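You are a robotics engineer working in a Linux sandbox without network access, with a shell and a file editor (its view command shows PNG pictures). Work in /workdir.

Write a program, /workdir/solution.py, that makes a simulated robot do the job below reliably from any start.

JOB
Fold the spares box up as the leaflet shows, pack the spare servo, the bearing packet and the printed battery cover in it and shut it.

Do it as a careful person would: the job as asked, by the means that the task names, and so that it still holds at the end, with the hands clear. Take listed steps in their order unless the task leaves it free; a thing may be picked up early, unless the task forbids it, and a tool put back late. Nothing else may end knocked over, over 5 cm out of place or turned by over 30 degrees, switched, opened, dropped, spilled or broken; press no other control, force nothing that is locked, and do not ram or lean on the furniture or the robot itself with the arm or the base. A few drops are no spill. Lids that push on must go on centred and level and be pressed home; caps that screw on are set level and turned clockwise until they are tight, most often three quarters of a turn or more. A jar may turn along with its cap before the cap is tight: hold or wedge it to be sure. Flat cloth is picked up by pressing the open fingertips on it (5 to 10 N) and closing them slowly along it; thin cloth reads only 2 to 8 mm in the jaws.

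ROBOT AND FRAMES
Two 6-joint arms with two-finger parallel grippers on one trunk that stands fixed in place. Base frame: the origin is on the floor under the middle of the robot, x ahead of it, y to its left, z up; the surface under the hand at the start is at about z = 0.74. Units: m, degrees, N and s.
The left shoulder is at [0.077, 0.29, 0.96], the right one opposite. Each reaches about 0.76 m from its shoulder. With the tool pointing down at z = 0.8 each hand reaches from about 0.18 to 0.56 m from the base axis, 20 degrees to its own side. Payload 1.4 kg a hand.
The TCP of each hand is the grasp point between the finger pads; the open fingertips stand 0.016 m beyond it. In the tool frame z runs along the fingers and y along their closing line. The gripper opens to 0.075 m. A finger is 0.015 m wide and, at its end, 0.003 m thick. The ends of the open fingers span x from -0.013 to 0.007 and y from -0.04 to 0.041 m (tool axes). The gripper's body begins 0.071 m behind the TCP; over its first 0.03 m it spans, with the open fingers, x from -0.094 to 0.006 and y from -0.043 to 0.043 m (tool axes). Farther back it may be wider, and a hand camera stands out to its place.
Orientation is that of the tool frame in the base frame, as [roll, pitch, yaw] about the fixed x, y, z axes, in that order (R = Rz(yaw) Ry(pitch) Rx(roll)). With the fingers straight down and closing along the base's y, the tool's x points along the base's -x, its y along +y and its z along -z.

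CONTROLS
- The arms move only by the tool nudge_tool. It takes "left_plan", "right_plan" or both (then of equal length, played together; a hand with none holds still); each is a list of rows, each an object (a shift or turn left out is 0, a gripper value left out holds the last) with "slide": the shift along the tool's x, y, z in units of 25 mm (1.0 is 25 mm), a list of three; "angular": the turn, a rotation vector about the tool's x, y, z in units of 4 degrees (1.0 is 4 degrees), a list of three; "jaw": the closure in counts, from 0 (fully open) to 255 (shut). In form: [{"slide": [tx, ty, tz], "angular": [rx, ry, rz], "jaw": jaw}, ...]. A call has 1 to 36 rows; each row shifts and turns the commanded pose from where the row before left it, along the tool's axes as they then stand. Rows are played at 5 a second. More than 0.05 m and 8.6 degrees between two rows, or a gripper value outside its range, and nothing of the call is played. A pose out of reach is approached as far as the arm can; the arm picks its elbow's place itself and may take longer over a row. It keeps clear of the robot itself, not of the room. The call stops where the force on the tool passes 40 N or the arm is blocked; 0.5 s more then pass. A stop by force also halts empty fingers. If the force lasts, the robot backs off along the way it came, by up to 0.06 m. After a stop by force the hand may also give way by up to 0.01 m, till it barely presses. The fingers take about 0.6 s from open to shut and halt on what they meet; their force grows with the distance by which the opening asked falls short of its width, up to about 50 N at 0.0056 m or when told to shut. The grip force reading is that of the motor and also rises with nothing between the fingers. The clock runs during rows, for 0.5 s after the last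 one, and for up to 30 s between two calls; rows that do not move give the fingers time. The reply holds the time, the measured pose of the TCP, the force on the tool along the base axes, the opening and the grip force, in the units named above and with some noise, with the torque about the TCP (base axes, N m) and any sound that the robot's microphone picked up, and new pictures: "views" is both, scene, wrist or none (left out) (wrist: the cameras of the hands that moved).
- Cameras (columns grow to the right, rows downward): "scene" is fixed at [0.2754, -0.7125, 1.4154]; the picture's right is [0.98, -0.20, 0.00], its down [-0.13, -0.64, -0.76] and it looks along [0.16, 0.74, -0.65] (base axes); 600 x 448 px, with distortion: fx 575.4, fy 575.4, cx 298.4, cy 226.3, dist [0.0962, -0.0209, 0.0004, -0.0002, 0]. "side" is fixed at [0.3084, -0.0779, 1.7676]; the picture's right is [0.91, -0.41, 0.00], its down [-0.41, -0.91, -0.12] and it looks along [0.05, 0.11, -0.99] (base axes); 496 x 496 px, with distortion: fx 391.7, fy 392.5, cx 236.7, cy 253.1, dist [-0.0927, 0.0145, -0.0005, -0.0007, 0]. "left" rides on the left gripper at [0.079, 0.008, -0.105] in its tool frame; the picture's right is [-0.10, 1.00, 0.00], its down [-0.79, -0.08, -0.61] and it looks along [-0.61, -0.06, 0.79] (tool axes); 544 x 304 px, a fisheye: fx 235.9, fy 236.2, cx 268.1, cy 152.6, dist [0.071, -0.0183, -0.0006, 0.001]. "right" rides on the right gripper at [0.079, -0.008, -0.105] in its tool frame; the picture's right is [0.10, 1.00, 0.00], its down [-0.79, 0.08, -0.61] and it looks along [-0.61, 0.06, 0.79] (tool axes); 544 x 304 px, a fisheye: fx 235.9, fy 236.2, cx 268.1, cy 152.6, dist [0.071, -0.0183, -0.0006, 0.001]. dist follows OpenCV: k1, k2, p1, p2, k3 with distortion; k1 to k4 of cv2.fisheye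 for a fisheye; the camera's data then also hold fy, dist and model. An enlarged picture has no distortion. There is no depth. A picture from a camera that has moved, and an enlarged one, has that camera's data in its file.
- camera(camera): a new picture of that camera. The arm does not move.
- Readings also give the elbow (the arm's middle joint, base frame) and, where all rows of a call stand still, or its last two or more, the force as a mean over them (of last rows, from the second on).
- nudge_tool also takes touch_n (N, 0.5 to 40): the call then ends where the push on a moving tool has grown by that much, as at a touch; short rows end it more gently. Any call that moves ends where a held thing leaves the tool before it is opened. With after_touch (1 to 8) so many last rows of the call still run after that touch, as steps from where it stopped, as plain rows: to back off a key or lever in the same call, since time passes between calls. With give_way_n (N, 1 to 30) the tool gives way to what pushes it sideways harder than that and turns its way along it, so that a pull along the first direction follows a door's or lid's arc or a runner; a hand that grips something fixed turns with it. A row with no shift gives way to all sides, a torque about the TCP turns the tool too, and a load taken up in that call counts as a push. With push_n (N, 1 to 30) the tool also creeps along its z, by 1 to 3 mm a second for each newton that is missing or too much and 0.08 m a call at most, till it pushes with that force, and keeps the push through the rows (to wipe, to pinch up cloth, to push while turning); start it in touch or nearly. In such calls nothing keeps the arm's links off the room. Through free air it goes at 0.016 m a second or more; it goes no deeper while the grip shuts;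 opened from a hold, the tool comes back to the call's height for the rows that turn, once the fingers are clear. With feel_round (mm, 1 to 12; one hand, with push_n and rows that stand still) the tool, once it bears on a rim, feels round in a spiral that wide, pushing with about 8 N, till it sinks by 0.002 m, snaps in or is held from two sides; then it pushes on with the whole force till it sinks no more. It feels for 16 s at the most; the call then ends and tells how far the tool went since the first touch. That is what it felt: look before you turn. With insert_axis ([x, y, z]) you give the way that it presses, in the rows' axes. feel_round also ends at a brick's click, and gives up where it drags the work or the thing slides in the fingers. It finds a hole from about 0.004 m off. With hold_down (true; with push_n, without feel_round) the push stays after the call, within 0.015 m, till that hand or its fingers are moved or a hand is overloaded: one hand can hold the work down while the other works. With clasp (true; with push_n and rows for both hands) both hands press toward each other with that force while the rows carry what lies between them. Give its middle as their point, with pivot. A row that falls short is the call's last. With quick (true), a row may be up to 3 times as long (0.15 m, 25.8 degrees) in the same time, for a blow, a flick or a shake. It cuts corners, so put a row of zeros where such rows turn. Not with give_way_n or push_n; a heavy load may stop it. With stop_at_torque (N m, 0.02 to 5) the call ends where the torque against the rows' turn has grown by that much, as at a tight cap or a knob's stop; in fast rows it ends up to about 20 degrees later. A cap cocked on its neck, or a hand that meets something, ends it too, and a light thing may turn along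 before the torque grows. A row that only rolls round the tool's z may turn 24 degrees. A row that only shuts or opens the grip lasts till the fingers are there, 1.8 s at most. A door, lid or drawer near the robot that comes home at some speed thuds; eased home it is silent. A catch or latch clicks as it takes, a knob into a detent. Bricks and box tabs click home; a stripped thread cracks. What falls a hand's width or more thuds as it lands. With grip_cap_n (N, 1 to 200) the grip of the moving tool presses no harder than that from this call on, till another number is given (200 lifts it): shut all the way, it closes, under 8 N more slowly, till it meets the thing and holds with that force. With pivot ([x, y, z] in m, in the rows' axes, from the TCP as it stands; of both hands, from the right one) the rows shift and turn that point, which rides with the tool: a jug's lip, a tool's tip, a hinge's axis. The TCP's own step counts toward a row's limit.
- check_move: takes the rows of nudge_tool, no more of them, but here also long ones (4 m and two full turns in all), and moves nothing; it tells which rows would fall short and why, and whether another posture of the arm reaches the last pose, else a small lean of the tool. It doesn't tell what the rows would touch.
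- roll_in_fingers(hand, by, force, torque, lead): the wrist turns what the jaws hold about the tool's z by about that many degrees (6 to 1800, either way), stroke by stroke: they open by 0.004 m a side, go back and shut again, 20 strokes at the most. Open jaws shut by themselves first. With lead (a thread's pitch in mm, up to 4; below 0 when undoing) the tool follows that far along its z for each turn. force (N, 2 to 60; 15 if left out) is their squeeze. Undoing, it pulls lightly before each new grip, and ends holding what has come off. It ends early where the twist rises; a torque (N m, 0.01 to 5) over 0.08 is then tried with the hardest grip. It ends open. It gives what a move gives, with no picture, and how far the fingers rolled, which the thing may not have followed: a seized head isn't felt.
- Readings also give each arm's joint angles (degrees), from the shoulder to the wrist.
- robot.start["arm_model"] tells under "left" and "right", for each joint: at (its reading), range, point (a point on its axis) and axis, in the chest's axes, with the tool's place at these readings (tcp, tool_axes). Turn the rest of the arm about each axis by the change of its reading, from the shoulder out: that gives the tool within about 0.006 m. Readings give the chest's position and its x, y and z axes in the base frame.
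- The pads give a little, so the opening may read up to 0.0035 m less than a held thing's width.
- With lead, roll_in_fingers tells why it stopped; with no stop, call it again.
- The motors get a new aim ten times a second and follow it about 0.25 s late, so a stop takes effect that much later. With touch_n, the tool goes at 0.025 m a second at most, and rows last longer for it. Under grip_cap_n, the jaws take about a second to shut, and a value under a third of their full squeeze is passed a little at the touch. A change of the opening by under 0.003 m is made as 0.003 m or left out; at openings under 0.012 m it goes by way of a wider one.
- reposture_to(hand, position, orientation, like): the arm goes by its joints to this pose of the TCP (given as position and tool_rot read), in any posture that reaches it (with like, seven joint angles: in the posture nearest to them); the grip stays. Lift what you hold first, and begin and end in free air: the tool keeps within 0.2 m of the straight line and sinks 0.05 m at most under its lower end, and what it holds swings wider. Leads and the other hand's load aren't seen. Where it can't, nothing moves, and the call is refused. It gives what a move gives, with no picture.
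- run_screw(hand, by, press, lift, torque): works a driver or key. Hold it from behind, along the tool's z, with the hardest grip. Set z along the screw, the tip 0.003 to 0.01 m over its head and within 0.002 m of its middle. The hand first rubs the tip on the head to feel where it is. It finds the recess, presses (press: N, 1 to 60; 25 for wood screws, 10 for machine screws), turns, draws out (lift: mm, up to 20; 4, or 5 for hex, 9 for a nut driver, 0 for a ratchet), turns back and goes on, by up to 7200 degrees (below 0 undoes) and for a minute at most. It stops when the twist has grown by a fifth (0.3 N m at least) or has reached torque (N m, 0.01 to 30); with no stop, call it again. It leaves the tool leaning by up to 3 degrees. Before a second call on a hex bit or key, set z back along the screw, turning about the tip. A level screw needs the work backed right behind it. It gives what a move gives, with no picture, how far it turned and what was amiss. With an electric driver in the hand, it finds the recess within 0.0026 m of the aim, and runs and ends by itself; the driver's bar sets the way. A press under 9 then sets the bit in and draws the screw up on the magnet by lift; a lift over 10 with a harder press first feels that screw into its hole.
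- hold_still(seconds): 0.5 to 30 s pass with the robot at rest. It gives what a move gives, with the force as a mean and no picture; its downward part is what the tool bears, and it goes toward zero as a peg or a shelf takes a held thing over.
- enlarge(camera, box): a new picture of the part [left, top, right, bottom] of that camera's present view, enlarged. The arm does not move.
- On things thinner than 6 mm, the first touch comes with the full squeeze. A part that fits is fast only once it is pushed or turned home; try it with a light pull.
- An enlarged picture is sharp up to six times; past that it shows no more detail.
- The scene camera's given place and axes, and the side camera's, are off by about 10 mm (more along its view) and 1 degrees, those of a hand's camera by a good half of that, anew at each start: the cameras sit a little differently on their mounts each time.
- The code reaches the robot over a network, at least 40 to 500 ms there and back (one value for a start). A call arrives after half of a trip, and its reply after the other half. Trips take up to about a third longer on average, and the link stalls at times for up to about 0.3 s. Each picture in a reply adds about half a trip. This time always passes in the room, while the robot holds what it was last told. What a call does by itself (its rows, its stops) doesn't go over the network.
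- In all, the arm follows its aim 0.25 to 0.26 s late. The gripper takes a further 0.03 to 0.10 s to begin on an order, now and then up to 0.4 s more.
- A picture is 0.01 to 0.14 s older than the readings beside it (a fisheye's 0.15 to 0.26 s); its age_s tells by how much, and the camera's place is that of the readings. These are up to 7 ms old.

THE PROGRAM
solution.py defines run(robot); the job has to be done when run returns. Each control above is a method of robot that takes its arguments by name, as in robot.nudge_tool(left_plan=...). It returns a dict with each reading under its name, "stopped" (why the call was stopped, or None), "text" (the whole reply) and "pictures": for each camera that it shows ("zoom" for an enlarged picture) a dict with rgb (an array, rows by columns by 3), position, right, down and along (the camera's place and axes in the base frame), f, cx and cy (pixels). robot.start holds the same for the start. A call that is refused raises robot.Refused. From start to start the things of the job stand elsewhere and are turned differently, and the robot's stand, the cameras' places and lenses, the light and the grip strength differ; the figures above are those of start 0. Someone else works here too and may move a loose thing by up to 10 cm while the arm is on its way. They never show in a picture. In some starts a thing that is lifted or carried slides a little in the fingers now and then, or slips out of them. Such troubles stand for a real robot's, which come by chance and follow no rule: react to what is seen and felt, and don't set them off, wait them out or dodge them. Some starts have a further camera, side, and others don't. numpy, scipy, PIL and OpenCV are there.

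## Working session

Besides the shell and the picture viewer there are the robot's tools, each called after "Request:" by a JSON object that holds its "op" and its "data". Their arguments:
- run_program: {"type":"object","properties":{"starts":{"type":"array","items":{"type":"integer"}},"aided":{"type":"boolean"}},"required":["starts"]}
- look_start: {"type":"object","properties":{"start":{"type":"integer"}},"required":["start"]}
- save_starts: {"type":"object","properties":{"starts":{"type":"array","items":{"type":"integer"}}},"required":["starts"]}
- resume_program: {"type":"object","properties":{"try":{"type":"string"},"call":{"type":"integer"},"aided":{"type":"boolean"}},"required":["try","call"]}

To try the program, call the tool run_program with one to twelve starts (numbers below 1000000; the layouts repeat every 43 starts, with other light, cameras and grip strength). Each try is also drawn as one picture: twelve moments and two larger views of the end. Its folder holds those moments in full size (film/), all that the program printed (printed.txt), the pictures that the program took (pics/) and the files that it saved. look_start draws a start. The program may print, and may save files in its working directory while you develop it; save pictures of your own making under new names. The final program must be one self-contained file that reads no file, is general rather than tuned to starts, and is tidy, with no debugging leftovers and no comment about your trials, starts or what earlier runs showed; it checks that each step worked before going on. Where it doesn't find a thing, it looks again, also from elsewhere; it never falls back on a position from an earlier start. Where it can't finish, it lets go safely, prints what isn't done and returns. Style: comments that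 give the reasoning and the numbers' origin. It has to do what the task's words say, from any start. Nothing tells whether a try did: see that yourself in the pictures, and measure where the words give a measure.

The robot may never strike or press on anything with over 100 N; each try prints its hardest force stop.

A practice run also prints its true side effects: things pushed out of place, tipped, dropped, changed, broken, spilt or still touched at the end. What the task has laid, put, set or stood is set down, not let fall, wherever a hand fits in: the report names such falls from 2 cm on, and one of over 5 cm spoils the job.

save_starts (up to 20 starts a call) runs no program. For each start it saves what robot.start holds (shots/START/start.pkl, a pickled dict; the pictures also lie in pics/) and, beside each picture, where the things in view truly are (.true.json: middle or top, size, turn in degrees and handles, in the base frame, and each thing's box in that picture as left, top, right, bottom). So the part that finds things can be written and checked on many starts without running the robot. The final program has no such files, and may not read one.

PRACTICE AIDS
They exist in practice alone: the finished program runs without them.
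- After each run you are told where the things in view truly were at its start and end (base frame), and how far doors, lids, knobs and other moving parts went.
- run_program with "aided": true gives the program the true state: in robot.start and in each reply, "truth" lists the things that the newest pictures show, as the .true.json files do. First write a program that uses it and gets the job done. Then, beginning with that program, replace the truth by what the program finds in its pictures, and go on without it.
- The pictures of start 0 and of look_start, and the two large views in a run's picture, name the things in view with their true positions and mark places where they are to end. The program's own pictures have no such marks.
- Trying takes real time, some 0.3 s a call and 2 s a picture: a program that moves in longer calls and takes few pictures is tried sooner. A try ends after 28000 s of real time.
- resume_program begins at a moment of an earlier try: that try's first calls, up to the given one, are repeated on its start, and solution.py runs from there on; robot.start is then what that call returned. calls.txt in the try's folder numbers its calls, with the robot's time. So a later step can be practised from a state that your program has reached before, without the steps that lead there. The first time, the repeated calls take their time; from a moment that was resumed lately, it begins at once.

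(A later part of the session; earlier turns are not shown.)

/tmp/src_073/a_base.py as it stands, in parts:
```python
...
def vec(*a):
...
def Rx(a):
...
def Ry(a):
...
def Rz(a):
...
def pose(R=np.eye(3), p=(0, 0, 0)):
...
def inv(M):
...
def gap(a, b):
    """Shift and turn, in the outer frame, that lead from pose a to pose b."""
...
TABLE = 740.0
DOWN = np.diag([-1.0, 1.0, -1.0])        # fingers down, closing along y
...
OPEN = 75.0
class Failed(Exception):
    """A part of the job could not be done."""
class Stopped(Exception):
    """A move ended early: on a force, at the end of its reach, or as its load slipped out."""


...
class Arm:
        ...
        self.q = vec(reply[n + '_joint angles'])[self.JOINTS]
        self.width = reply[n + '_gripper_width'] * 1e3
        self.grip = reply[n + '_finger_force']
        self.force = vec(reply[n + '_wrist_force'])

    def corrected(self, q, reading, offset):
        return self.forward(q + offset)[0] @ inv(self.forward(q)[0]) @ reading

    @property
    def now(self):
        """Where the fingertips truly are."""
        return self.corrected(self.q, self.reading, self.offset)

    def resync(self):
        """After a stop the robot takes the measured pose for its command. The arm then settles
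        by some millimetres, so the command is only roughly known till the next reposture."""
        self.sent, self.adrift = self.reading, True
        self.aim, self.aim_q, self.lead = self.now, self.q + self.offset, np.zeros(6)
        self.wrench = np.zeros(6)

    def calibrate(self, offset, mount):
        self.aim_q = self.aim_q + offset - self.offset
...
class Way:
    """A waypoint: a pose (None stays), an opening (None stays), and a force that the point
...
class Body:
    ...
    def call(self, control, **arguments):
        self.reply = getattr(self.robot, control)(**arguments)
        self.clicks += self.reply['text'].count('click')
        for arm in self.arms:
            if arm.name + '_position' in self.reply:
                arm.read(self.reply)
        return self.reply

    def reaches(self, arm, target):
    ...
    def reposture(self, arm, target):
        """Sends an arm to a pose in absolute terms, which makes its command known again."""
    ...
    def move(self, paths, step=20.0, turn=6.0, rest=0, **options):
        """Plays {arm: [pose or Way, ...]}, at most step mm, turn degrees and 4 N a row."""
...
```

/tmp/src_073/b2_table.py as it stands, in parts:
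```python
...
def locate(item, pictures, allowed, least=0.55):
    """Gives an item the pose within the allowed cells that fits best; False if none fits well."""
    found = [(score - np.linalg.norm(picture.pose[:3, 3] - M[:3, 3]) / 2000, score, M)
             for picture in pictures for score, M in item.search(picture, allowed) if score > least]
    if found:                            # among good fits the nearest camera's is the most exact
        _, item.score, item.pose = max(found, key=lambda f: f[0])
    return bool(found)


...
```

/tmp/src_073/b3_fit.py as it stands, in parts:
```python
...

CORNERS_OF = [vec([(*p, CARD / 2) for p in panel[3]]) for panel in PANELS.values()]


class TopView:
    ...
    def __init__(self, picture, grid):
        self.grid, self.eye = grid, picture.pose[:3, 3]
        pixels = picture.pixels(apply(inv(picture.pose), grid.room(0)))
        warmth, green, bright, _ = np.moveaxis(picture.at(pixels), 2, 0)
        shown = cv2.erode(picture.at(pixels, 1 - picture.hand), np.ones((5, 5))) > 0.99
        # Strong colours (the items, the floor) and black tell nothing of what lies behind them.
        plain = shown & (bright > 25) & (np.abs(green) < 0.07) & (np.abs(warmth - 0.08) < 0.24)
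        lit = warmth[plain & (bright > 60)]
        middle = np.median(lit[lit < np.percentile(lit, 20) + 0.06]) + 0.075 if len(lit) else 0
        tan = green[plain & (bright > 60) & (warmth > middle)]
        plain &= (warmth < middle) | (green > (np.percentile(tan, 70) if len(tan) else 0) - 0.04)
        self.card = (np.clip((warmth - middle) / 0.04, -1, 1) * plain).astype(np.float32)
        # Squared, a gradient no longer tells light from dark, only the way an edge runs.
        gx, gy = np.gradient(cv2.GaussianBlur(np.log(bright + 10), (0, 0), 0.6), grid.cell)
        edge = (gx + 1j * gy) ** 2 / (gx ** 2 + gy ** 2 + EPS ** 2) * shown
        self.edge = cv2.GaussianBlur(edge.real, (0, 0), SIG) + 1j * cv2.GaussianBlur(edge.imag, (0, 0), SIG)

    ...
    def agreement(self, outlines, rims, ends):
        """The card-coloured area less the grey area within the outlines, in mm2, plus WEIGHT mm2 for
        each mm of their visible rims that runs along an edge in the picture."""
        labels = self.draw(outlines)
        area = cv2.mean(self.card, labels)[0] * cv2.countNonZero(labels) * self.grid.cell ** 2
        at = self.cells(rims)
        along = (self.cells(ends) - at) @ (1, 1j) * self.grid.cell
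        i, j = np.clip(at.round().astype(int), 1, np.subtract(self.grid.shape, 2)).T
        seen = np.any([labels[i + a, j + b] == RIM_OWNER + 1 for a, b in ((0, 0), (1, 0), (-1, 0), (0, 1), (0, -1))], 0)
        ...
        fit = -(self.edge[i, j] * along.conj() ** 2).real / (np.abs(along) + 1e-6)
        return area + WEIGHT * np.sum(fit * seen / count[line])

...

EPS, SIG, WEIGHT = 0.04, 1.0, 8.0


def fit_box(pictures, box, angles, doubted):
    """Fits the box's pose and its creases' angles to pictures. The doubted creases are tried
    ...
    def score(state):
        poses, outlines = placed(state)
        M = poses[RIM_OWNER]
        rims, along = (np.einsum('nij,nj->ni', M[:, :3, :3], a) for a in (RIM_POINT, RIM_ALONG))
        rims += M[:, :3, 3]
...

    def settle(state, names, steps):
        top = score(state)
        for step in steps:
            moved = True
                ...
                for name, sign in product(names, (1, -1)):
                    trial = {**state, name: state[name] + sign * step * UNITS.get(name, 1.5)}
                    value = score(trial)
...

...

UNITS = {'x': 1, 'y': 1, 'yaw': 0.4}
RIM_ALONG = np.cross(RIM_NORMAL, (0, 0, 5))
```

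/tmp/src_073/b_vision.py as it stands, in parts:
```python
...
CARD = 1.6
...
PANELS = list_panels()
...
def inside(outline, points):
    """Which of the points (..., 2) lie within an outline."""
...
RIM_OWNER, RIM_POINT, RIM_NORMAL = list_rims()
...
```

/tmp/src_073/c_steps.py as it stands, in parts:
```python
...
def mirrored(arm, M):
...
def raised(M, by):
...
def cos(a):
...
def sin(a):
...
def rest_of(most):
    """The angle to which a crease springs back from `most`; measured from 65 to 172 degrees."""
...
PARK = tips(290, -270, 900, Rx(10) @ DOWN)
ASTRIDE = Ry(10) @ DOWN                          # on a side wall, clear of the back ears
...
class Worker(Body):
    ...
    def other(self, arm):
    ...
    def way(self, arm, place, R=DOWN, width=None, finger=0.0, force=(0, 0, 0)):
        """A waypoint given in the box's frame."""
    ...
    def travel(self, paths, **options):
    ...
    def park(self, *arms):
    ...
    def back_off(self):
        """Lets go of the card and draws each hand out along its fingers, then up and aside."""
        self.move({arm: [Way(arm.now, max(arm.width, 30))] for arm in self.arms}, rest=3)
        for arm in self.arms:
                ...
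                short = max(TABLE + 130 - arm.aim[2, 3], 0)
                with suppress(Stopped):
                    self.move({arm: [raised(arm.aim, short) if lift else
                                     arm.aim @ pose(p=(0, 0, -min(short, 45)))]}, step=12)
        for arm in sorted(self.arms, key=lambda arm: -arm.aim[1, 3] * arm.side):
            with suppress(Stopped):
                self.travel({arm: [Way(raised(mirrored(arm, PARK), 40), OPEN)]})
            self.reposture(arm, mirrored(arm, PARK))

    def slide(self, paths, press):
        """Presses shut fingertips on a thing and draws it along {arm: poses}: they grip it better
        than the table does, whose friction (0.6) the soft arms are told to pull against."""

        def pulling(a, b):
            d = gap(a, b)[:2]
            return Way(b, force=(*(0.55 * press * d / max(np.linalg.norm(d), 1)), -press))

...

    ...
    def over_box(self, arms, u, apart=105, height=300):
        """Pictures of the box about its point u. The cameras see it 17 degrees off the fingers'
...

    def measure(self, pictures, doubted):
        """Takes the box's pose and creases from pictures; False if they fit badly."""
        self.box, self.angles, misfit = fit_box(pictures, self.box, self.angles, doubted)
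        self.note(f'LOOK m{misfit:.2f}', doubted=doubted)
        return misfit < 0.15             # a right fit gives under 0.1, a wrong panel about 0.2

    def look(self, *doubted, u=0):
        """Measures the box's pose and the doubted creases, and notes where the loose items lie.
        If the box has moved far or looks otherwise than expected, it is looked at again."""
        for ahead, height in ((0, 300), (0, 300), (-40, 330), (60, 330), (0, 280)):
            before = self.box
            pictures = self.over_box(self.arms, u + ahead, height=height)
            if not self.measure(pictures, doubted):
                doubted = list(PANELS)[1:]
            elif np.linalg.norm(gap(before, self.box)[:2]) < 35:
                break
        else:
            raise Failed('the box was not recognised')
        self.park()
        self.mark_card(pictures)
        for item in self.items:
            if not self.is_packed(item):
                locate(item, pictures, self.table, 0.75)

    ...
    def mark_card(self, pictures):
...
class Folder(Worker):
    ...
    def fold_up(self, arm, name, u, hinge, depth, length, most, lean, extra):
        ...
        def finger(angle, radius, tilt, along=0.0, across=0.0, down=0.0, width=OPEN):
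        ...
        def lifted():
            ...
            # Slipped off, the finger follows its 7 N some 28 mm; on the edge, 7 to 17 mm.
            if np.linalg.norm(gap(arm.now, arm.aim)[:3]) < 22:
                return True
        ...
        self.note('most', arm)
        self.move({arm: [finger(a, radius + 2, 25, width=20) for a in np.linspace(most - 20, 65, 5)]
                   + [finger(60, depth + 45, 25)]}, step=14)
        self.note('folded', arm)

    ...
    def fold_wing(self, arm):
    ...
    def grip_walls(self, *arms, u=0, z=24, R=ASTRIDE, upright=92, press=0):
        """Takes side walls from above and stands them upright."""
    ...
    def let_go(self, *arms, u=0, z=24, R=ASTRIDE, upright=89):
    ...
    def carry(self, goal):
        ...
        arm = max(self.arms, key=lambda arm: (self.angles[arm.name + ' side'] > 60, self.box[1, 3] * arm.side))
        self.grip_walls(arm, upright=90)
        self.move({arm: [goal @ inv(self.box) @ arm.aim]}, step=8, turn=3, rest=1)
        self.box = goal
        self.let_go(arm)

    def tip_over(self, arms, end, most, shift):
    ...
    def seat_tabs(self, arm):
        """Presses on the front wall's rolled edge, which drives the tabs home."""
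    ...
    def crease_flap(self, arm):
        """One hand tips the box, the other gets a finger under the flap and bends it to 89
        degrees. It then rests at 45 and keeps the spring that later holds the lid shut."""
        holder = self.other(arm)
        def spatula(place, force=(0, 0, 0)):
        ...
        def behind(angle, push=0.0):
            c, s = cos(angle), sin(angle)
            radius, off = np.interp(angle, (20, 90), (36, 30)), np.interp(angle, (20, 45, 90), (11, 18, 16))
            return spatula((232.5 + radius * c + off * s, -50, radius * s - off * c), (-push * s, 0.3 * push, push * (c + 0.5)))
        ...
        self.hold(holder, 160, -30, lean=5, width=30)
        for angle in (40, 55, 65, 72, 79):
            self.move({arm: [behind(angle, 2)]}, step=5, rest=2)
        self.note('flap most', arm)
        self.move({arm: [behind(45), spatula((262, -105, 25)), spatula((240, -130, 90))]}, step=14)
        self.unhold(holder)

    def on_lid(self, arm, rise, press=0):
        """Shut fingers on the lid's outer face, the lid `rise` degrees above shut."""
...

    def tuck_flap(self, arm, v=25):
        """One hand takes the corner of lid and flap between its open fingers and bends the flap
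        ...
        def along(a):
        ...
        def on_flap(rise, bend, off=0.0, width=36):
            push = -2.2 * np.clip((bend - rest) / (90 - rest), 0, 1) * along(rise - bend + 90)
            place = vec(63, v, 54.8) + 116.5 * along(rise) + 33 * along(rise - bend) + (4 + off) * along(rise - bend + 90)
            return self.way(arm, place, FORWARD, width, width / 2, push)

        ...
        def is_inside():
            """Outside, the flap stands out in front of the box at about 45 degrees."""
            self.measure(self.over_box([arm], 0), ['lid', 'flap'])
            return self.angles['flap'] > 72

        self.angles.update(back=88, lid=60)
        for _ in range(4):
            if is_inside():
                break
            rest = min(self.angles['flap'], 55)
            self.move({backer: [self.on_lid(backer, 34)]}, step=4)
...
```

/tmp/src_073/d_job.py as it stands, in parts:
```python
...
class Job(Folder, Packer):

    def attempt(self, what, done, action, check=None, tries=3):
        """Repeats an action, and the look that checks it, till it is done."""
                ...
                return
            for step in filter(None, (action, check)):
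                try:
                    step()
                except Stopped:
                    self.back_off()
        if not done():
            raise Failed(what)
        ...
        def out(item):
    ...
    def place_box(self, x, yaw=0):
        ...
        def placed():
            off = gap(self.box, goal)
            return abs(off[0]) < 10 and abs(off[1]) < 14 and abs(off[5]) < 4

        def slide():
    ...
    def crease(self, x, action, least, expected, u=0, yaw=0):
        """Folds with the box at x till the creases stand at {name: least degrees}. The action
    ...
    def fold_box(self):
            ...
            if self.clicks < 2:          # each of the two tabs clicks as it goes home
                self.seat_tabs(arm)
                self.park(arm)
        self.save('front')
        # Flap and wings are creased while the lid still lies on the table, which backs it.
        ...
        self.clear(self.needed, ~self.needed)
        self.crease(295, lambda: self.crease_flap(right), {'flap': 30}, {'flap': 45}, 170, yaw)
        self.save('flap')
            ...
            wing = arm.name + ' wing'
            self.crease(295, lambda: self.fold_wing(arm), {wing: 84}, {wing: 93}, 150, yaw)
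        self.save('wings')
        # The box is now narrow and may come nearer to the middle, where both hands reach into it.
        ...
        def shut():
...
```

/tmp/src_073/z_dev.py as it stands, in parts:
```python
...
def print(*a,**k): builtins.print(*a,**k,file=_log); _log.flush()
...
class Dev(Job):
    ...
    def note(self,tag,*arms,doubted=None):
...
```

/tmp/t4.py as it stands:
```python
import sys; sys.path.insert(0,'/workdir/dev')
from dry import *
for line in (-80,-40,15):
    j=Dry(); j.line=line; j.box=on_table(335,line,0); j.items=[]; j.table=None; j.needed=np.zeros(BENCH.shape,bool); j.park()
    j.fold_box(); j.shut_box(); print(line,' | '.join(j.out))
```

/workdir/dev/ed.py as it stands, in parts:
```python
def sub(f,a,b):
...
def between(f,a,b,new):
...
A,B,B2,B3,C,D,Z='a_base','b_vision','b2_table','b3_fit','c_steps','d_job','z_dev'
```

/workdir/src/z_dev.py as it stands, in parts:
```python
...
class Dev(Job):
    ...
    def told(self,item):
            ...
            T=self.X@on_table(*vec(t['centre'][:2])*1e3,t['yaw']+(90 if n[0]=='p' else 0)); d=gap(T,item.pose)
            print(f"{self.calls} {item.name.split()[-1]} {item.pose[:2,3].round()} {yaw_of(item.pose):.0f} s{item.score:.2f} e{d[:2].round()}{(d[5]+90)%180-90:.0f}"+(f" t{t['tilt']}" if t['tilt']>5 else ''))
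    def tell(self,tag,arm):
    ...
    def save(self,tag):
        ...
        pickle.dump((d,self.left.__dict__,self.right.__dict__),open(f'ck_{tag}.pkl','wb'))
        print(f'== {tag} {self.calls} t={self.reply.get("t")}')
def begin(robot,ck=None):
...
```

```bash
cd /workdir && cat > /tmp/e1.py <<'EOF'
from ed import *
# --- refusals become stops
sub(A,'''        self.reply = getattr(self.robot, control)(**arguments)
''','''        try:
            self.reply = getattr(self.robot, control)(**arguments)
        except self.robot.Refused as refusal:
            for arm in self.arms:
                arm.resync()
            raise Stopped(str(refusal)) from None
''')
sub(A,'''"""A move ended early: on a force, at the end of its reach, or as its load slipped out."""''',
 '''"""A move was refused or ended early: on a force, out of reach, or as the work escaped."""''')
sub(A,'''    def resync(self):''','''    @property
    def lag(self):
        """How far the fingertips are kept from their aim."""
        return np.linalg.norm(gap(self.now, self.aim)[:3])

    def resync(self):''')
sub(C,"if np.linalg.norm(gap(arm.now, arm.aim)[:3]) < 22:","if arm.lag < 22:")
between(C,'''        self.move({arm: [Way(arm.now, max(arm.width, 30))] for arm in self.arms}, rest=3)''','''    def slide(self''','''        with suppress(Stopped):
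            self.move({arm: [Way(arm.now, max(arm.width, 30))] for arm in self.arms}, rest=3)
        for arm, lift in product(self.arms, (False, True)):
            short = max(TABLE + 130 - arm.aim[2, 3], 0)
            with suppress(Stopped):
                self.move({arm: [raised(arm.aim, short) if lift else
                                 arm.aim @ pose(p=(0, 0, -min(short, 45)))]}, step=12)
        for arm in sorted(self.arms, key=lambda arm: -arm.aim[1, 3] * arm.side):
            with suppress(Stopped):
                self.travel({arm: [Way(raised(mirrored(arm, PARK), 40), OPEN)]})
            with suppress(Stopped):
                self.reposture(arm, mirrored(arm, PARK))

''')
# --- looks
between(C,'''    def measure(self''','''        self.park()
        self.mark_card(pictures)''','''    def measure(self, pictures, doubted):
        """Takes the box's pose and creases from pictures; False if nothing fits them. Where it
        doesn't look as expected, it may have been turned, or other creases may have moved."""
        for names, turn in product((doubted, list(PANELS)[1:]), (0, 30, -30, 60, -60)):
            box, angles, misfit = fit_box(pictures, self.box @ pose(Rz(turn)), self.angles, names)
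            if misfit < 0.15:            # a right fit gives under 0.1, a wrong panel about 0.2
                self.box, self.angles = box, angles
                self.note(f'LOOK m{misfit:.2f}' + f' NOTE turn {turn}' * bool(turn), doubted=names)
                return True
            self.note(f'NOTE misfit {misfit:.2f}')
        return False

    def look(self, *doubted, u=0):
        """Measures the box's pose and the doubted creases, and notes where the loose items lie.
        If the box has moved far or is not recognised, it is looked at again from elsewhere."""
        for ahead, height in ((0, 300), (0, 280), (-40, 330), (60, 330)):
            before = self.box
            pictures = self.over_box(self.arms, u + ahead, height=height)
            if self.measure(pictures, doubted) and np.linalg.norm(gap(before, self.box)[:2]) < 35:
                break
        else:
            raise Failed('the box was not recognised')
''')
# --- slow release
sub(C,'''        self.move({arm: [finger(a, radius + 2, 25, width=20) for a in np.linspace(most - 20, 65, 5)]
                   + [finger(60, depth + 45, 25)]}, step=14)
''','''        # Let go quickly, the panel would swing 6 degrees farther, and friction would keep it there.
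        release = [most - 20, 135, *np.arange(25, -21, -3) + rest_of(most)]
        self.move({arm: [finger(a, radius + 2, 25, width=20) for a in release] + [finger(60, depth + 45, 25)]}, step=14)
''')
sub(C,'''        self.grip_walls(arm, upright=90)
        self.move({arm: [goal @ inv(self.box) @ arm.aim]}, step=8, turn=3, rest=1)
        self.box = goal
        self.let_go(arm)
''','''        R = Ry(-25) @ DOWN if self.angles['back'] > 15 else ASTRIDE      # clear of a raised lid
        self.grip_walls(arm, R=R, upright=90)
        self.move({arm: [goal @ inv(self.box) @ arm.aim]}, step=8, turn=3, rest=1)
        self.box = goal
        self.let_go(arm, R=R)
''')
# --- flap
sub(C,"bends it to 89\n        degrees. It then rests at 45 and","bends it to 94\n        degrees. It then rests at 47 and")
sub(C,"np.interp(angle, (20, 90), (36, 30))","np.interp(angle, (20, 90), (36, 33))")
sub(C,"for angle in (40, 55, 65, 72, 79):","for angle in (40, 55, 68, 80, 91):")
sub(C,"self.move({arm: [behind(45), spatula(","self.move({arm: [behind(68), behind(45), spatula(")
between(C,'''    def on_lid(self''','''    def tuck_flap(''','''    def on_lid(self, arm, rise, press=0, nearer=0):
        """Shut fingers on the lid's outer face, the lid `rise` degrees above shut."""
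        c, s = cos(rise), sin(rise)
        off, radius = 2.5 + 4.5 * s, np.interp(rise, (45, 80), (86, 100)) - nearer
        R = Rz(np.interp(rise, (60, 90), (15, 5))) @ Rx(np.interp(rise, (0, 40), (40, 60))) @ DOWN
        return self.way(arm, (62 - radius * c + off * s, -58, 54.8 + radius * s + off * c), R,
                        force=(-np.interp(rise, (30, 50), (0, 1)), 0, -press - np.interp(rise, (0, 60, 90), (2, 1.5, 0))))

    def swing_lid(self, arm):
        """One hand backs the front wall, or the box would slide, while the other brings the back
        wall up and the lid over, till the wings are inside. It stays on the lid."""
        holder, back, lid = self.other(arm), self.angles['back'], self.angles['lid']
        # Once bent, the lid's crease would give before the back wall is up, unless pushed near it.
        nearer = np.interp(lid, (8, 20), (0, 55))

        def brace(u, z, v=58):
            return self.way(holder, (u, v, z), Ry(-42) @ Rx(14) @ Rz(90) @ DOWN, 0)

        def under(back, v=-58):
            radius, angle = np.interp(back, (17, 60), (92, 96)) - nearer, back + lid
            return self.way(arm, (62 + 54 * cos(back) + radius * cos(angle), v, 54 * sin(back) + radius * sin(angle)),
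                            Rz(np.interp(angle, (45, 90), (-20, 5))) @ Rx(60) @ DOWN, 0)

        if back > 78 and lid > 35:       # the wings are in already
            above = self.on_lid(arm, max(108 - lid, 34)).pose
            self.travel({arm: [Way(raised(pose(p=(0, 70 * arm.side, 0)) @ above, 25), 0), above]})
        else:
            self.travel({holder: [brace(-70, 120, -60), brace(-73, 75), brace(-73, 46)]})
            self.move({holder: [brace(-66, 46)]}, step=3, rest=1)
            self.note('held', holder)
            first = max(back - 14 - nearer / 8, 5)
            self.travel({arm: [under(max(first, 40), -150)]})
            self.move({arm: [under(first, -115)]}, step=12, turn=7)
            self.move({arm: [under(a) for a in np.linspace(first, 75 + nearer / 4, 8)]}, step=8)
            self.note('chain', arm, holder)
            self.move({arm: [self.on_lid(arm, 38 + t * max(49 - lid, 0), nearer=t * nearer)
                             for t in np.linspace(1, 0, 8)]}, step=6)
            self.note('over', arm, holder)
            if arm.lag > 13:             # the crease alone keeps the hand back by up to 8 mm
                self.move({arm: [Way(arm.now), under(70), under(30), under(30, -150)]}, step=8)
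                raise Stopped('a wing has landed on a wall')
            self.move({holder: [brace(-74, 46), brace(-74, 50, -105), brace(-78, 125, -110)]})
        self.move({arm: [self.on_lid(arm, 34)]}, step=6)
        self.angles.update(back=88, lid=max(lid, 60))
        self.note('down', arm)

''')
sub(C,'''            place = vec(63, v, 54.8) + 116.5 * along(rise) + 33 * along(rise - bend) + (4 + off) * along(rise - bend + 90)
''','''            place = vec(63, v, 54.8) + 116.5 * along(rise) + np.interp(bend, (75, 103), (37, 33)) * along(rise - bend) \\
                + (4 + off) * along(rise - bend + 90)
''')
sub(C,'''            self.measure(self.over_box([arm], 0), ['lid', 'flap'])
            return self.angles['flap'] > 72

        self.angles.update(back=88, lid=60)
        for _ in range(4):
            if is_inside():
                break
''','''            if not self.measure(self.over_box([arm], 0), ['lid', 'flap']) or self.angles['lid'] < 45:
                raise Stopped('the lid has escaped')
            return self.angles['flap'] > 72

        tries = 0
        while not is_inside():
            if (tries := tries + 1) > 4:
                raise Stopped('the flap stays outside')
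''')
# --- job
sub(D,'''            return abs(off[0]) < 10 and abs(off[1]) < 14 and abs(off[5]) < 4
''','''            covered = self.angles['back'] + self.angles['lid'] > 105     # the lid is in the hand's way
            return covered or abs(off[0]) < 10 and abs(off[1]) < 14 and abs(off[5]) < 4
'''.replace('covered','roofed').replace('105     #','105      #'))
sub(D,'''            for step in filter(None, (action, check)):
                try:
                    step()
                except Stopped:
                    self.back_off()
''','''            self.safely(action)
            if check:
                self.safely(check)
''')
sub(D,'''    def attempt(self, what''','''    def safely(self, step):
        """Runs a step and, if a move in it is stopped, draws the hands back."""
        try:
            step()
        except Stopped:
            self.back_off()

    def attempt(self, what''')
sub(D,'''                self.seat_tabs(arm)
                self.park(arm)
''','''                self.safely(lambda: self.seat_tabs(arm))
                self.park(arm)
''')
sub(D,'''            self.crease(295, lambda: self.fold_wing(arm), {wing: 84}, {wing: 93}, 150, yaw)
''','''            self.crease(295, lambda: self.fold_wing(arm), {wing: 84}, {wing: 94}, 150, yaw)
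            with suppress(Failed):       # under 89 degrees it is likely to land on its side wall
                self.crease(295, lambda: self.fold_wing(arm), {wing: 90}, {wing: 94}, 150, yaw)
''')
sub(D,"{'flap': 45}, 170","{'flap': 47}, 170")
sub(B2,"        _, item.score, item.pose = max(found, key=lambda f: f[0])","        _, item.pose = max(found, key=lambda f: f[0])")
sub(B2,"/ 2000, score, M)","/ 2000, M)")
sub(Z," s{item.score:.2f}","")
# --- fit constants
sub(B3,'''CORNERS_OF = [vec([(*p, CARD / 2) for p in panel[3]]) for panel in PANELS.values()]
''','''PANEL_CORNERS = [vec([(*p, CARD / 2) for p in panel[3]]) for panel in PANELS.values()]
RIM_STRETCH = np.cross(RIM_NORMAL, (0, 0, 5))    # the 5 mm of rim that each rim point stands for
''')
sub(B3,"CORNERS_OF","PANEL_CORNERS")
sub(B3,"(RIM_POINT, RIM_ALONG)","(RIM_POINT, RIM_STRETCH)")
sub(B3,'''        # Squared, a gradient no longer tells light from dark, only the way an edge runs.
''','''        # Squared, a gradient no longer tells light from dark, only the way an edge runs.
        # A change of 4 % in brightness for each mm counts as half an edge; grain stays under it.
''')
sub(B3,"EPS ** 2","0.04 ** 2")
sub(B3,"(0, 0), SIG) + 1j * cv2.GaussianBlur(edge.imag, (0, 0), SIG)","(0, 0), 1) + 1j * cv2.GaussianBlur(edge.imag, (0, 0), 1)")
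sub(B3,"plus WEIGHT mm2 for","plus 8 mm2 for")
sub(B3,"area + WEIGHT *","area + 8 *")
sub(B3,'''EPS, SIG, WEIGHT = 0.04, 1.0, 8.0


''','')
sub(B3,'''

UNITS = {'x': 1, 'y': 1, 'yaw': 0.4}
RIM_ALONG = np.cross(RIM_NORMAL, (0, 0, 5))
''','')
sub(B3,'''        top = score(state)
''','''        top, units = score(state), {'x': 1, 'y': 1, 'yaw': 0.4}      # each moves a rim by about 1 mm
''')
sub(B3,"UNITS.get","units.get")
sub(Z,'''print(f'== {tag} {self.calls} t={self.reply.get("t")}')''','''print(f'== {tag} {self.calls} t={self.reply.get("t")}',*[gap(a.now,a.aim)[:3].round() for a in self.arms])''')
EOF
cp dev/ed.py /tmp/ed.py; cd /tmp && python3 e1.py && cd /workdir && cat > src/e_run.py <<'EOF'


def run(robot):
    job = Job(robot)
    stages = [('finding the blank', job.learn_arms), ('finding the items', job.choose_line),
              ('folding the box', job.fold_box), ('packing it', job.pack_box), ('shutting it', job.shut_box)]
    for k, (_, stage) in enumerate(stages):
        try:
            stage()
        except (Failed, Stopped) as trouble:
            job.back_off()
            print(f'Stopped: {trouble}. Not done: {", ".join(name for name, _ in stages[k:])}.')
            return
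    print('The box is folded, packed and shut.')
    if job.clicks < 2:
        print('Not sure: both tabs of the inner wall should have clicked home, and did not.')
EOF
cat > final.sh <<'EOF'
#!/bin/sh
# final build: no dev lines
cd /workdir; cat src/0_head.py src/a_base.py src/b_vision.py src/b2_table.py src/b3_fit.py src/c_steps.py src/d_job.py src/e_run.py | grep -vE '^\s*self\.(note|tell|told|save)\(' > ${1:-solution.py}; python3 -m py_compile ${1:-solution.py}
EOF
chmod +x final.sh; cat > src/0_head.py <<'EOF'
"""Folds the spares box, packs the servo, the bearing packet and the battery cover, and shuts it.

The arms are soft and their readings are off by degrees, so the program first calibrates them on
the flat blank. It then folds crease by crease, one hand holding and the other working. After each
step it fits a model of the box to the hand cameras' pictures, and repeats what has not held.
"""
EOF
./final.sh /tmp/final.py && wc /tmp/final.py && cat mk.sh && cat dev/fit1.py | head -30
```

```text
 1781 11677 90767 /tmp/final.py
#!/bin/sh
cat src/a_base.py src/b_vision.py src/b2_table.py src/b3_fit.py src/c_steps.py src/d_job.py src/z_dev.py dev/$1.py > solution.py && python3 -m py_compile solution.py
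import sys,time; sys.path.insert(0,'/workdir/dev')
from dumps import *
import dry
cv2.setNumThreads(1)
SH={'left side':'Ls','right side':'Rs','left front ear':'Lfe','right front ear':'Rfe','left back ear':'Lbe','right back ear':'Rbe','front':'fr','top':'top','inner':'in','back':'bk','lid':'lid','left wing':'Lw','right wing':'Rw','flap':'fl'}
def cases(run):
    prev=dict.fromkeys(PANELS,0.0)
    for i,(a,b) in enumerate(looks(run)):
        ang=dict(a.s['angles']); d=[n for n in ang if abs(ang[n]-prev[n])>1e-6]
        prev={**ang,**a.true}
        yield i,(a,b),a.s['box'],ang,d,true_box(a),prev
def report(run,i,P,box,ang,d,tb,ta,show=True):
    t=time.time(); B,A,m=fit_box(P,box,ang,d); e=gap(tb,B)[[0,1,5]]
    s=f"{run[4:]} {i} e{e.round(1)} m{m:.2f} "+' '.join(f"{SH[n]}{ta[n]:.0f}:{A[n]-ta[n]:+.0f}" for n in SH if n in d or abs(A[n]-ta[n])>5)+f" {time.time()-t:.0f}s"
    bad=np.abs(e).max()>3 or any(abs(A[n]-ta[n])>5 for n in d) or m>.15
    if show or bad: print(s,flush=True)
    return e,m,{n:A[n]-ta[n] for n in d}
if __name__=='__main__':
    for run in sys.argv[2:]:
        R=[report(run,*c,show=sys.argv[1]=='all') for c in cases(run)]
        E=vec([r[0] for r in R]); print('==',run,len(R),'mean',E.mean(0).round(1),'sd',E.std(0).round(1),'misfit',np.percentile([r[1] for r in R],(50,100)).round(2).tolist(),flush=True)
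```

```bash
cd /workdir && ./mk.sh x17 && python3 /tmp/t4.py 2>&1 | tail -12; rm -rf /tmp/src_074; cp -r src /tmp/src_074
```

```text
-80 [sides] | [ears] | [tipped] | [front] | [flap] | [wings] | tipped:r miss0 el61 lim3 | view:r miss0 el61 lim3 | [open] | [shut]
-40 [sides] | [ears] | [tipped] | [front] | [flap] | [wings] | tipped:r miss3 el56 lim2 | view:r miss3 el56 lim2 | [open] | [shut]
15 [sides] | [ears] | [tipped] | [front] | [flap] | [wings] | tipped:r miss3 el56 lim2 | view:r miss3 el56 lim2 | [open] | [shut]
```

Request:
{"op": "run_program", "data": {"starts": [13,3,1,4,6,7,10,12,15,16,17,18], "aided": true}}

```text
start 13: the program ran to its end; ended at 1354 s after 521 calls; force stops 0; side effects: spares box flap is still touched; picture: runs/074_start13/film.png
truly, at the start (base frame, m): spares box middle [0.373, -0.063, 0.741], turned -122.0 degrees; spare servo middle [0.27, 0.148, 0.75], turned 41.0 degrees; spares box inside top [0.374, -0.063, 0.742], turned -122.0 degrees; bearing packet middle [0.512, 0.093, 0.749], turned -178.0 degrees; printed battery cover middle [0.311, -0.278, 0.749], turned 148.0 degrees; spares box left front ear middle [0.357, 0.08, 0.741], turned to -0.0 degrees (shut 90.0, open 0.0); spares box right back ear middle [0.388, -0.205, 0.741], turned to 0.0 degrees (shut 90.0, open 0.0); spares box right side middle [0.313, -0.159, 0.741], turned to -0.0 degrees (shut 90.0, open 0.0); spares box wall top middle [0.272, 0.0, 0.741], turned to -0.0 degrees (shut 90.0, open 0.0); spares box front wall middle [0.297, -0.015, 0.741], turned to -0.0 degrees (shut 90.0, open 0.0); spares box inner wall middle [0.247, 0.015, 0.741], turned to -0.0 degrees (shut 90.0, open 0.0); spares box left side middle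 [0.432, 0.034, 0.741], turned to -0.0 degrees (shut 90.0, open 0.0); spares box right lid wing middle [0.47, -0.244, 0.741], turned to 0.0 degrees (shut 90.0, open 0.0); spares box back wall middle [0.448, -0.11, 0.741], turned to -0.0 degrees (shut 90.0, open 0.0); red plug middle [0.385, -0.362, 0.746], turned -90.0 degrees; orange plug middle [0.295, -0.362, 0.746], turned -90.0 degrees
truly, at the end (base frame, m): spares box middle [0.356, -0.002, 0.741], turned -89.0 degrees; spare servo middle [0.351, 0.051, 0.752], turned 2.0 degrees; spares box inside top [0.357, -0.002, 0.742], turned -89.0 degrees; bearing packet middle [0.354, 0.001, 0.751], turned -178.0 degrees; printed battery cover middle [0.359, -0.041, 0.751], turned 92.0 degrees; spares box wall top middle [0.296, -0.003, 0.795], turned to 87.7 degrees (shut 90.0, open 0.0); spares box right lid wing middle [0.454, -0.084, 0.836], turned to 84.3 degrees (shut 90.0, open 0.0); spares box lid flap middle [0.464, 0.0, 0.903], turned to 56.2 degrees (shut 90.0, open 0.0); spares box right side middle [0.358, -0.088, 0.768], turned to 90.5 degrees (shut 90.0, open 0.0); spares box right back ear middle [0.417, -0.058, 0.767], turned to 89.0 degrees (shut 90.0, open 0.0); spares box right front ear middle [0.297, -0.06, 0.767], turned to 89.6 degrees (shut 90.0, open 0.0); spares box lid middle [0.472, 0.0, 0.83], turned to 46.2 degrees (shut 90.0, open 0.0); spares box inner wall middle [0.299, -0.003, 0.769], turned to 91.6 degrees (shut 90.0, open 0.0); spares box front wall middle [0.294, -0.003, 0.768], turned to 89.5 degrees (shut 90.0, open 0.0); spares box back wall middle [0.44, 0.0, 0.756], turned to 34.7 degrees (shut 90.0, open 0.0); spares box left back ear middle [0.415, 0.056, 0.767], turned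 to 90.1 degrees (shut 90.0, open 0.0)
truly, parts that move: spares box left front ear turns from 90 (shut) to 0 (open) degrees: -0 at the start, -72 to 163.6 on the way, 89.6 at the end; spares box right back ear turns from 90 (shut) to 0 (open) degrees: 0 at the start, -74.2 to 172.1 on the way, 89 at the end; spares box right side turns from 90 (shut) to 0 (open) degrees: -0 at the start, -0 to 162.9 on the way, 90.5 at the end; spares box wall top turns from 90 (shut) to 0 (open) degrees: -0 at the start, -0 to 99.7 on the way, 87.7 at the end; spares box front wall turns from 90 (shut) to 0 (open) degrees: -0 at the start, -0 to 90.5 on the way, 89.5 at the end; spares box inner wall turns from 90 (shut) to 0 (open) degrees: -0 at the start, -0 to 107.7 on the way, 91.6 at the end; spares box left side turns from 90 (shut) to 0 (open) degrees: -0 at the start, -0 to 163 on the way, 91.1 at the end; spares box right lid wing turns from 90 (shut) to 0 (open) degrees: 0 at the start, 0 to 172 on the way, 84.3 at the end

start 3: the program ran to its end; ended at 1028 s after 390 calls; force stops 0; side effects: none; picture: runs/074_start3/film.png
truly, at the start (base frame, m): spares box middle [0.349, 0.038, 0.741], turned -61.0 degrees; spare servo middle [0.279, 0.243, 0.75], turned 92.0 degrees; spares box inside top [0.35, 0.038, 0.742], turned -61.0 degrees; bearing packet middle [0.39, 0.245, 0.749], turned -96.0 degrees; printed battery cover middle [0.258, -0.188, 0.749], turned 87.0 degrees; spares box wall top middle [0.246, -0.02, 0.741], turned to -0.0 degrees (shut 90.0, open 0.0); spares box front wall middle [0.271, -0.006, 0.741], turned to -0.0 degrees (shut 90.0, open 0.0); spares box inner wall middle [0.22, -0.034, 0.741], turned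 to -0.0 degrees (shut 90.0, open 0.0); spares box left back ear middle [0.371, 0.179, 0.741], turned to 0.0 degrees (shut 90.0, open 0.0); spares box right front ear middle [0.327, -0.104, 0.741], turned to -0.0 degrees (shut 90.0, open 0.0); spares box left side middle [0.294, 0.136, 0.741], turned to -0.0 degrees (shut 90.0, open 0.0); spares box left lid wing middle [0.454, 0.214, 0.741], turned to 0.0 degrees (shut 90.0, open 0.0); spares box right side middle [0.404, -0.061, 0.741], turned to -0.0 degrees (shut 90.0, open 0.0); spares box left front ear middle [0.216, 0.093, 0.741], turned to -0.0 degrees (shut 90.0, open 0.0); white tray middle [0.365, 0.405, 0.758], turned -90.0 degrees; spares box back wall middle [0.427, 0.081, 0.741], turned to -0.0 degrees (shut 90.0, open 0.0)
truly, at the end (base frame, m): spares box middle [0.419, -0.016, 0.741], turned -92.0 degrees; spare servo middle [0.424, 0.033, 0.752], turned 177.0 degrees; bearing packet middle [0.422, -0.017, 0.751], turned 179.0 degrees; printed battery cover middle [0.425, -0.062, 0.751], turned 88.0 degrees; orange plug middle [0.245, -0.262, 0.746], turned -90.0 degrees; red plug middle [0.335, -0.262, 0.746], turned -90.0 degrees; blue plug middle [0.29, -0.382, 0.746], turned -90.0 degrees; yellow plug middle [0.2, -0.382, 0.746], turned -90.0 degrees; white tray middle [0.365, 0.405, 0.758], turned -90.0 degrees; spares box right front ear middle [0.358, -0.071, 0.767], turned to 89.6 degrees (shut 90.0, open 0.0); spares box right side middle [0.417, -0.102, 0.768], turned to 90.7 degrees (shut 90.0, open 0.0); spares box right lid wing middle [0.42, -0.097, 0.773], turned to 94.0 degrees (shut 90.0, open 0.0); spares box left side middle [0.422, 0.069, 0.768], turned to 91.1 degrees (shut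 90.0, open 0.0); spares box left front ear middle [0.361, 0.042, 0.767], turned to 89.6 degrees (shut 90.0, open 0.0); spares box left lid wing middle [0.425, 0.065, 0.773], turned to 94.2 degrees (shut 90.0, open 0.0); spares box wall top middle [0.359, -0.014, 0.795], turned to 87.5 degrees (shut 90.0, open 0.0)
truly, parts that move: spares box wall top turns from 90 (shut) to 0 (open) degrees: -0 at the start, -0 to 89.2 on the way, 87.5 at the end; spares box front wall turns from 90 (shut) to 0 (open) degrees: -0 at the start, -0.3 to 90.5 on the way, 89.5 at the end; spares box inner wall turns from 90 (shut) to 0 (open) degrees: -0 at the start, -0 to 108.2 on the way, 91.7 at the end; spares box left back ear turns from 90 (shut) to 0 (open) degrees: 0 at the start, -74.3 to 172.1 on the way, 89.6 at the end; spares box right front ear turns from 90 (shut) to 0 (open) degrees: -0 at the start, -72 to 163.2 on the way, 89.6 at the end; spares box left side turns from 90 (shut) to 0 (open) degrees: -0 at the start, -0 to 163.3 on the way, 91.1 at the end; spares box left lid wing turns from 90 (shut) to 0 (open) degrees: 0 at the start, 0 to 172 on the way, 94.2 at the end; spares box right side turns from 90 (shut) to 0 (open) degrees: -0 at the start, -0 to 163.2 on the way, 90.7 at the end

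start 1: the program ran to its end; ended at 1100 s after 503 calls; force stops 0; side effects: none; picture: runs/074_start1/film.png
truly, at the start (base frame, m): spares box middle [0.391, 0.093, 0.741], turned -90.0 degrees; spare servo middle [0.327, 0.283, 0.75], turned -10.0 degrees; spares box inside top [0.392, 0.093, 0.742], turned -90.0 degrees; bearing packet middle [0.438, 0.278, 0.749], turned 166.0 degrees; printed battery cover middle [0.293, -0.112, 0.749], turned -59.0 degrees; spares box right front ear middle [0.303, -0.02, 0.741], turned to -0.0 degrees (shut 90.0, open 0.0); spares box right side middle [0.392, -0.02, 0.741], turned to -0.0 degrees (shut 90.0, open 0.0); spares box wall top middle [0.273, 0.092, 0.741], turned to -0.0 degrees (shut 90.0, open 0.0); spares box inner wall middle [0.244, 0.092, 0.741], turned to -0.0 degrees (shut 90.0, open 0.0); spares box front wall middle [0.302, 0.092, 0.741], turned to -0.0 degrees (shut 90.0, open 0.0); orange plug middle [0.295, -0.212, 0.746], turned -90.0 degrees; red plug middle [0.385, -0.212, 0.746], turned -90.0 degrees; spares box left front ear middle [0.301, 0.205, 0.741], turned to -0.0 degrees (shut 90.0, open 0.0); spares box right back ear middle [0.481, -0.019, 0.741], turned to 0.0 degrees (shut 90.0, open 0.0); spares box left side middle [0.39, 0.206, 0.741], turned to -0.0 degrees (shut 90.0, open 0.0); spares box back wall middle [0.48, 0.094, 0.741], turned to -0.0 degrees (shut 90.0, open 0.0)
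truly, at the end (base frame, m): spares box middle [0.4, -0.002, 0.741], turned -93.0 degrees; spare servo middle [0.406, 0.046, 0.752], turned -4.0 degrees; bearing packet middle [0.404, 0.001, 0.751], turned -3.0 degrees; printed battery cover middle [0.401, -0.047, 0.751], turned -97.0 degrees; orange plug middle [0.295, -0.212, 0.746], turned -90.0 degrees; blue plug middle [0.34, -0.332, 0.746], turned -90.0 degrees; yellow plug middle [0.25, -0.332, 0.746], turned -90.0 degrees; red plug middle [0.385, -0.212, 0.746], turned -90.0 degrees; spares box left side middle [0.405, 0.083, 0.768], turned to 90.9 degrees (shut 90.0, open 0.0); spares box left lid wing middle [0.407, 0.078, 0.772], turned to 94.6 degrees (shut 90.0, open 0.0); spares box right side middle [0.395, -0.088, 0.768], turned to 89.6 degrees (shut 90.0, open 0.0); spares box left front ear middle [0.343, 0.057, 0.767], turned to 89.6 degrees (shut 90.0, open 0.0); spares box right lid wing middle [0.398, -0.083, 0.772], turned to 93.8 degrees (shut 90.0, open 0.0); spares box right front ear middle [0.337, -0.056, 0.768], turned to 89.6 degrees (shut 90.0, open 0.0); white tray middle [0.415, 0.455, 0.758], turned -90.0 degrees; spares box wall top middle [0.34, 0.001, 0.795], turned to 87.1 degrees (shut 90.0, open 0.0)
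truly, parts that move: spares box right front ear turns from 90 (shut) to 0 (open) degrees: -0 at the start, -48.4 to 163.2 on the way, 89.6 at the end; spares box right side turns from 90 (shut) to 0 (open) degrees: -0 at the start, -0 to 156.3 on the way, 89.6 at the end; spares box wall top turns from 90 (shut) to 0 (open) degrees: -0 at the start, -0 to 101.6 on the way, 87.1 at the end; spares box inner wall turns from 90 (shut) to 0 (open) degrees: -0 at the start, -0 to 108 on the way, 92.2 at the end; spares box front wall turns from 90 (shut) to 0 (open) degrees: -0 at the start, -0.4 to 90.5 on the way, 89.5 at the end; spares box left front ear turns from 90 (shut) to 0 (open) degrees: -0 at the start, -71.9 to 162.8 on the way, 89.6 at the end; spares box right back ear turns from 90 (shut) to 0 (open) degrees: 0 at the start, -48.4 to 172 on the way, 89.5 at the end; spares box left side turns from 90 (shut) to 0 (open) degrees: -0 at the start, -0 to 162.9 on the way, 90.9 at the end

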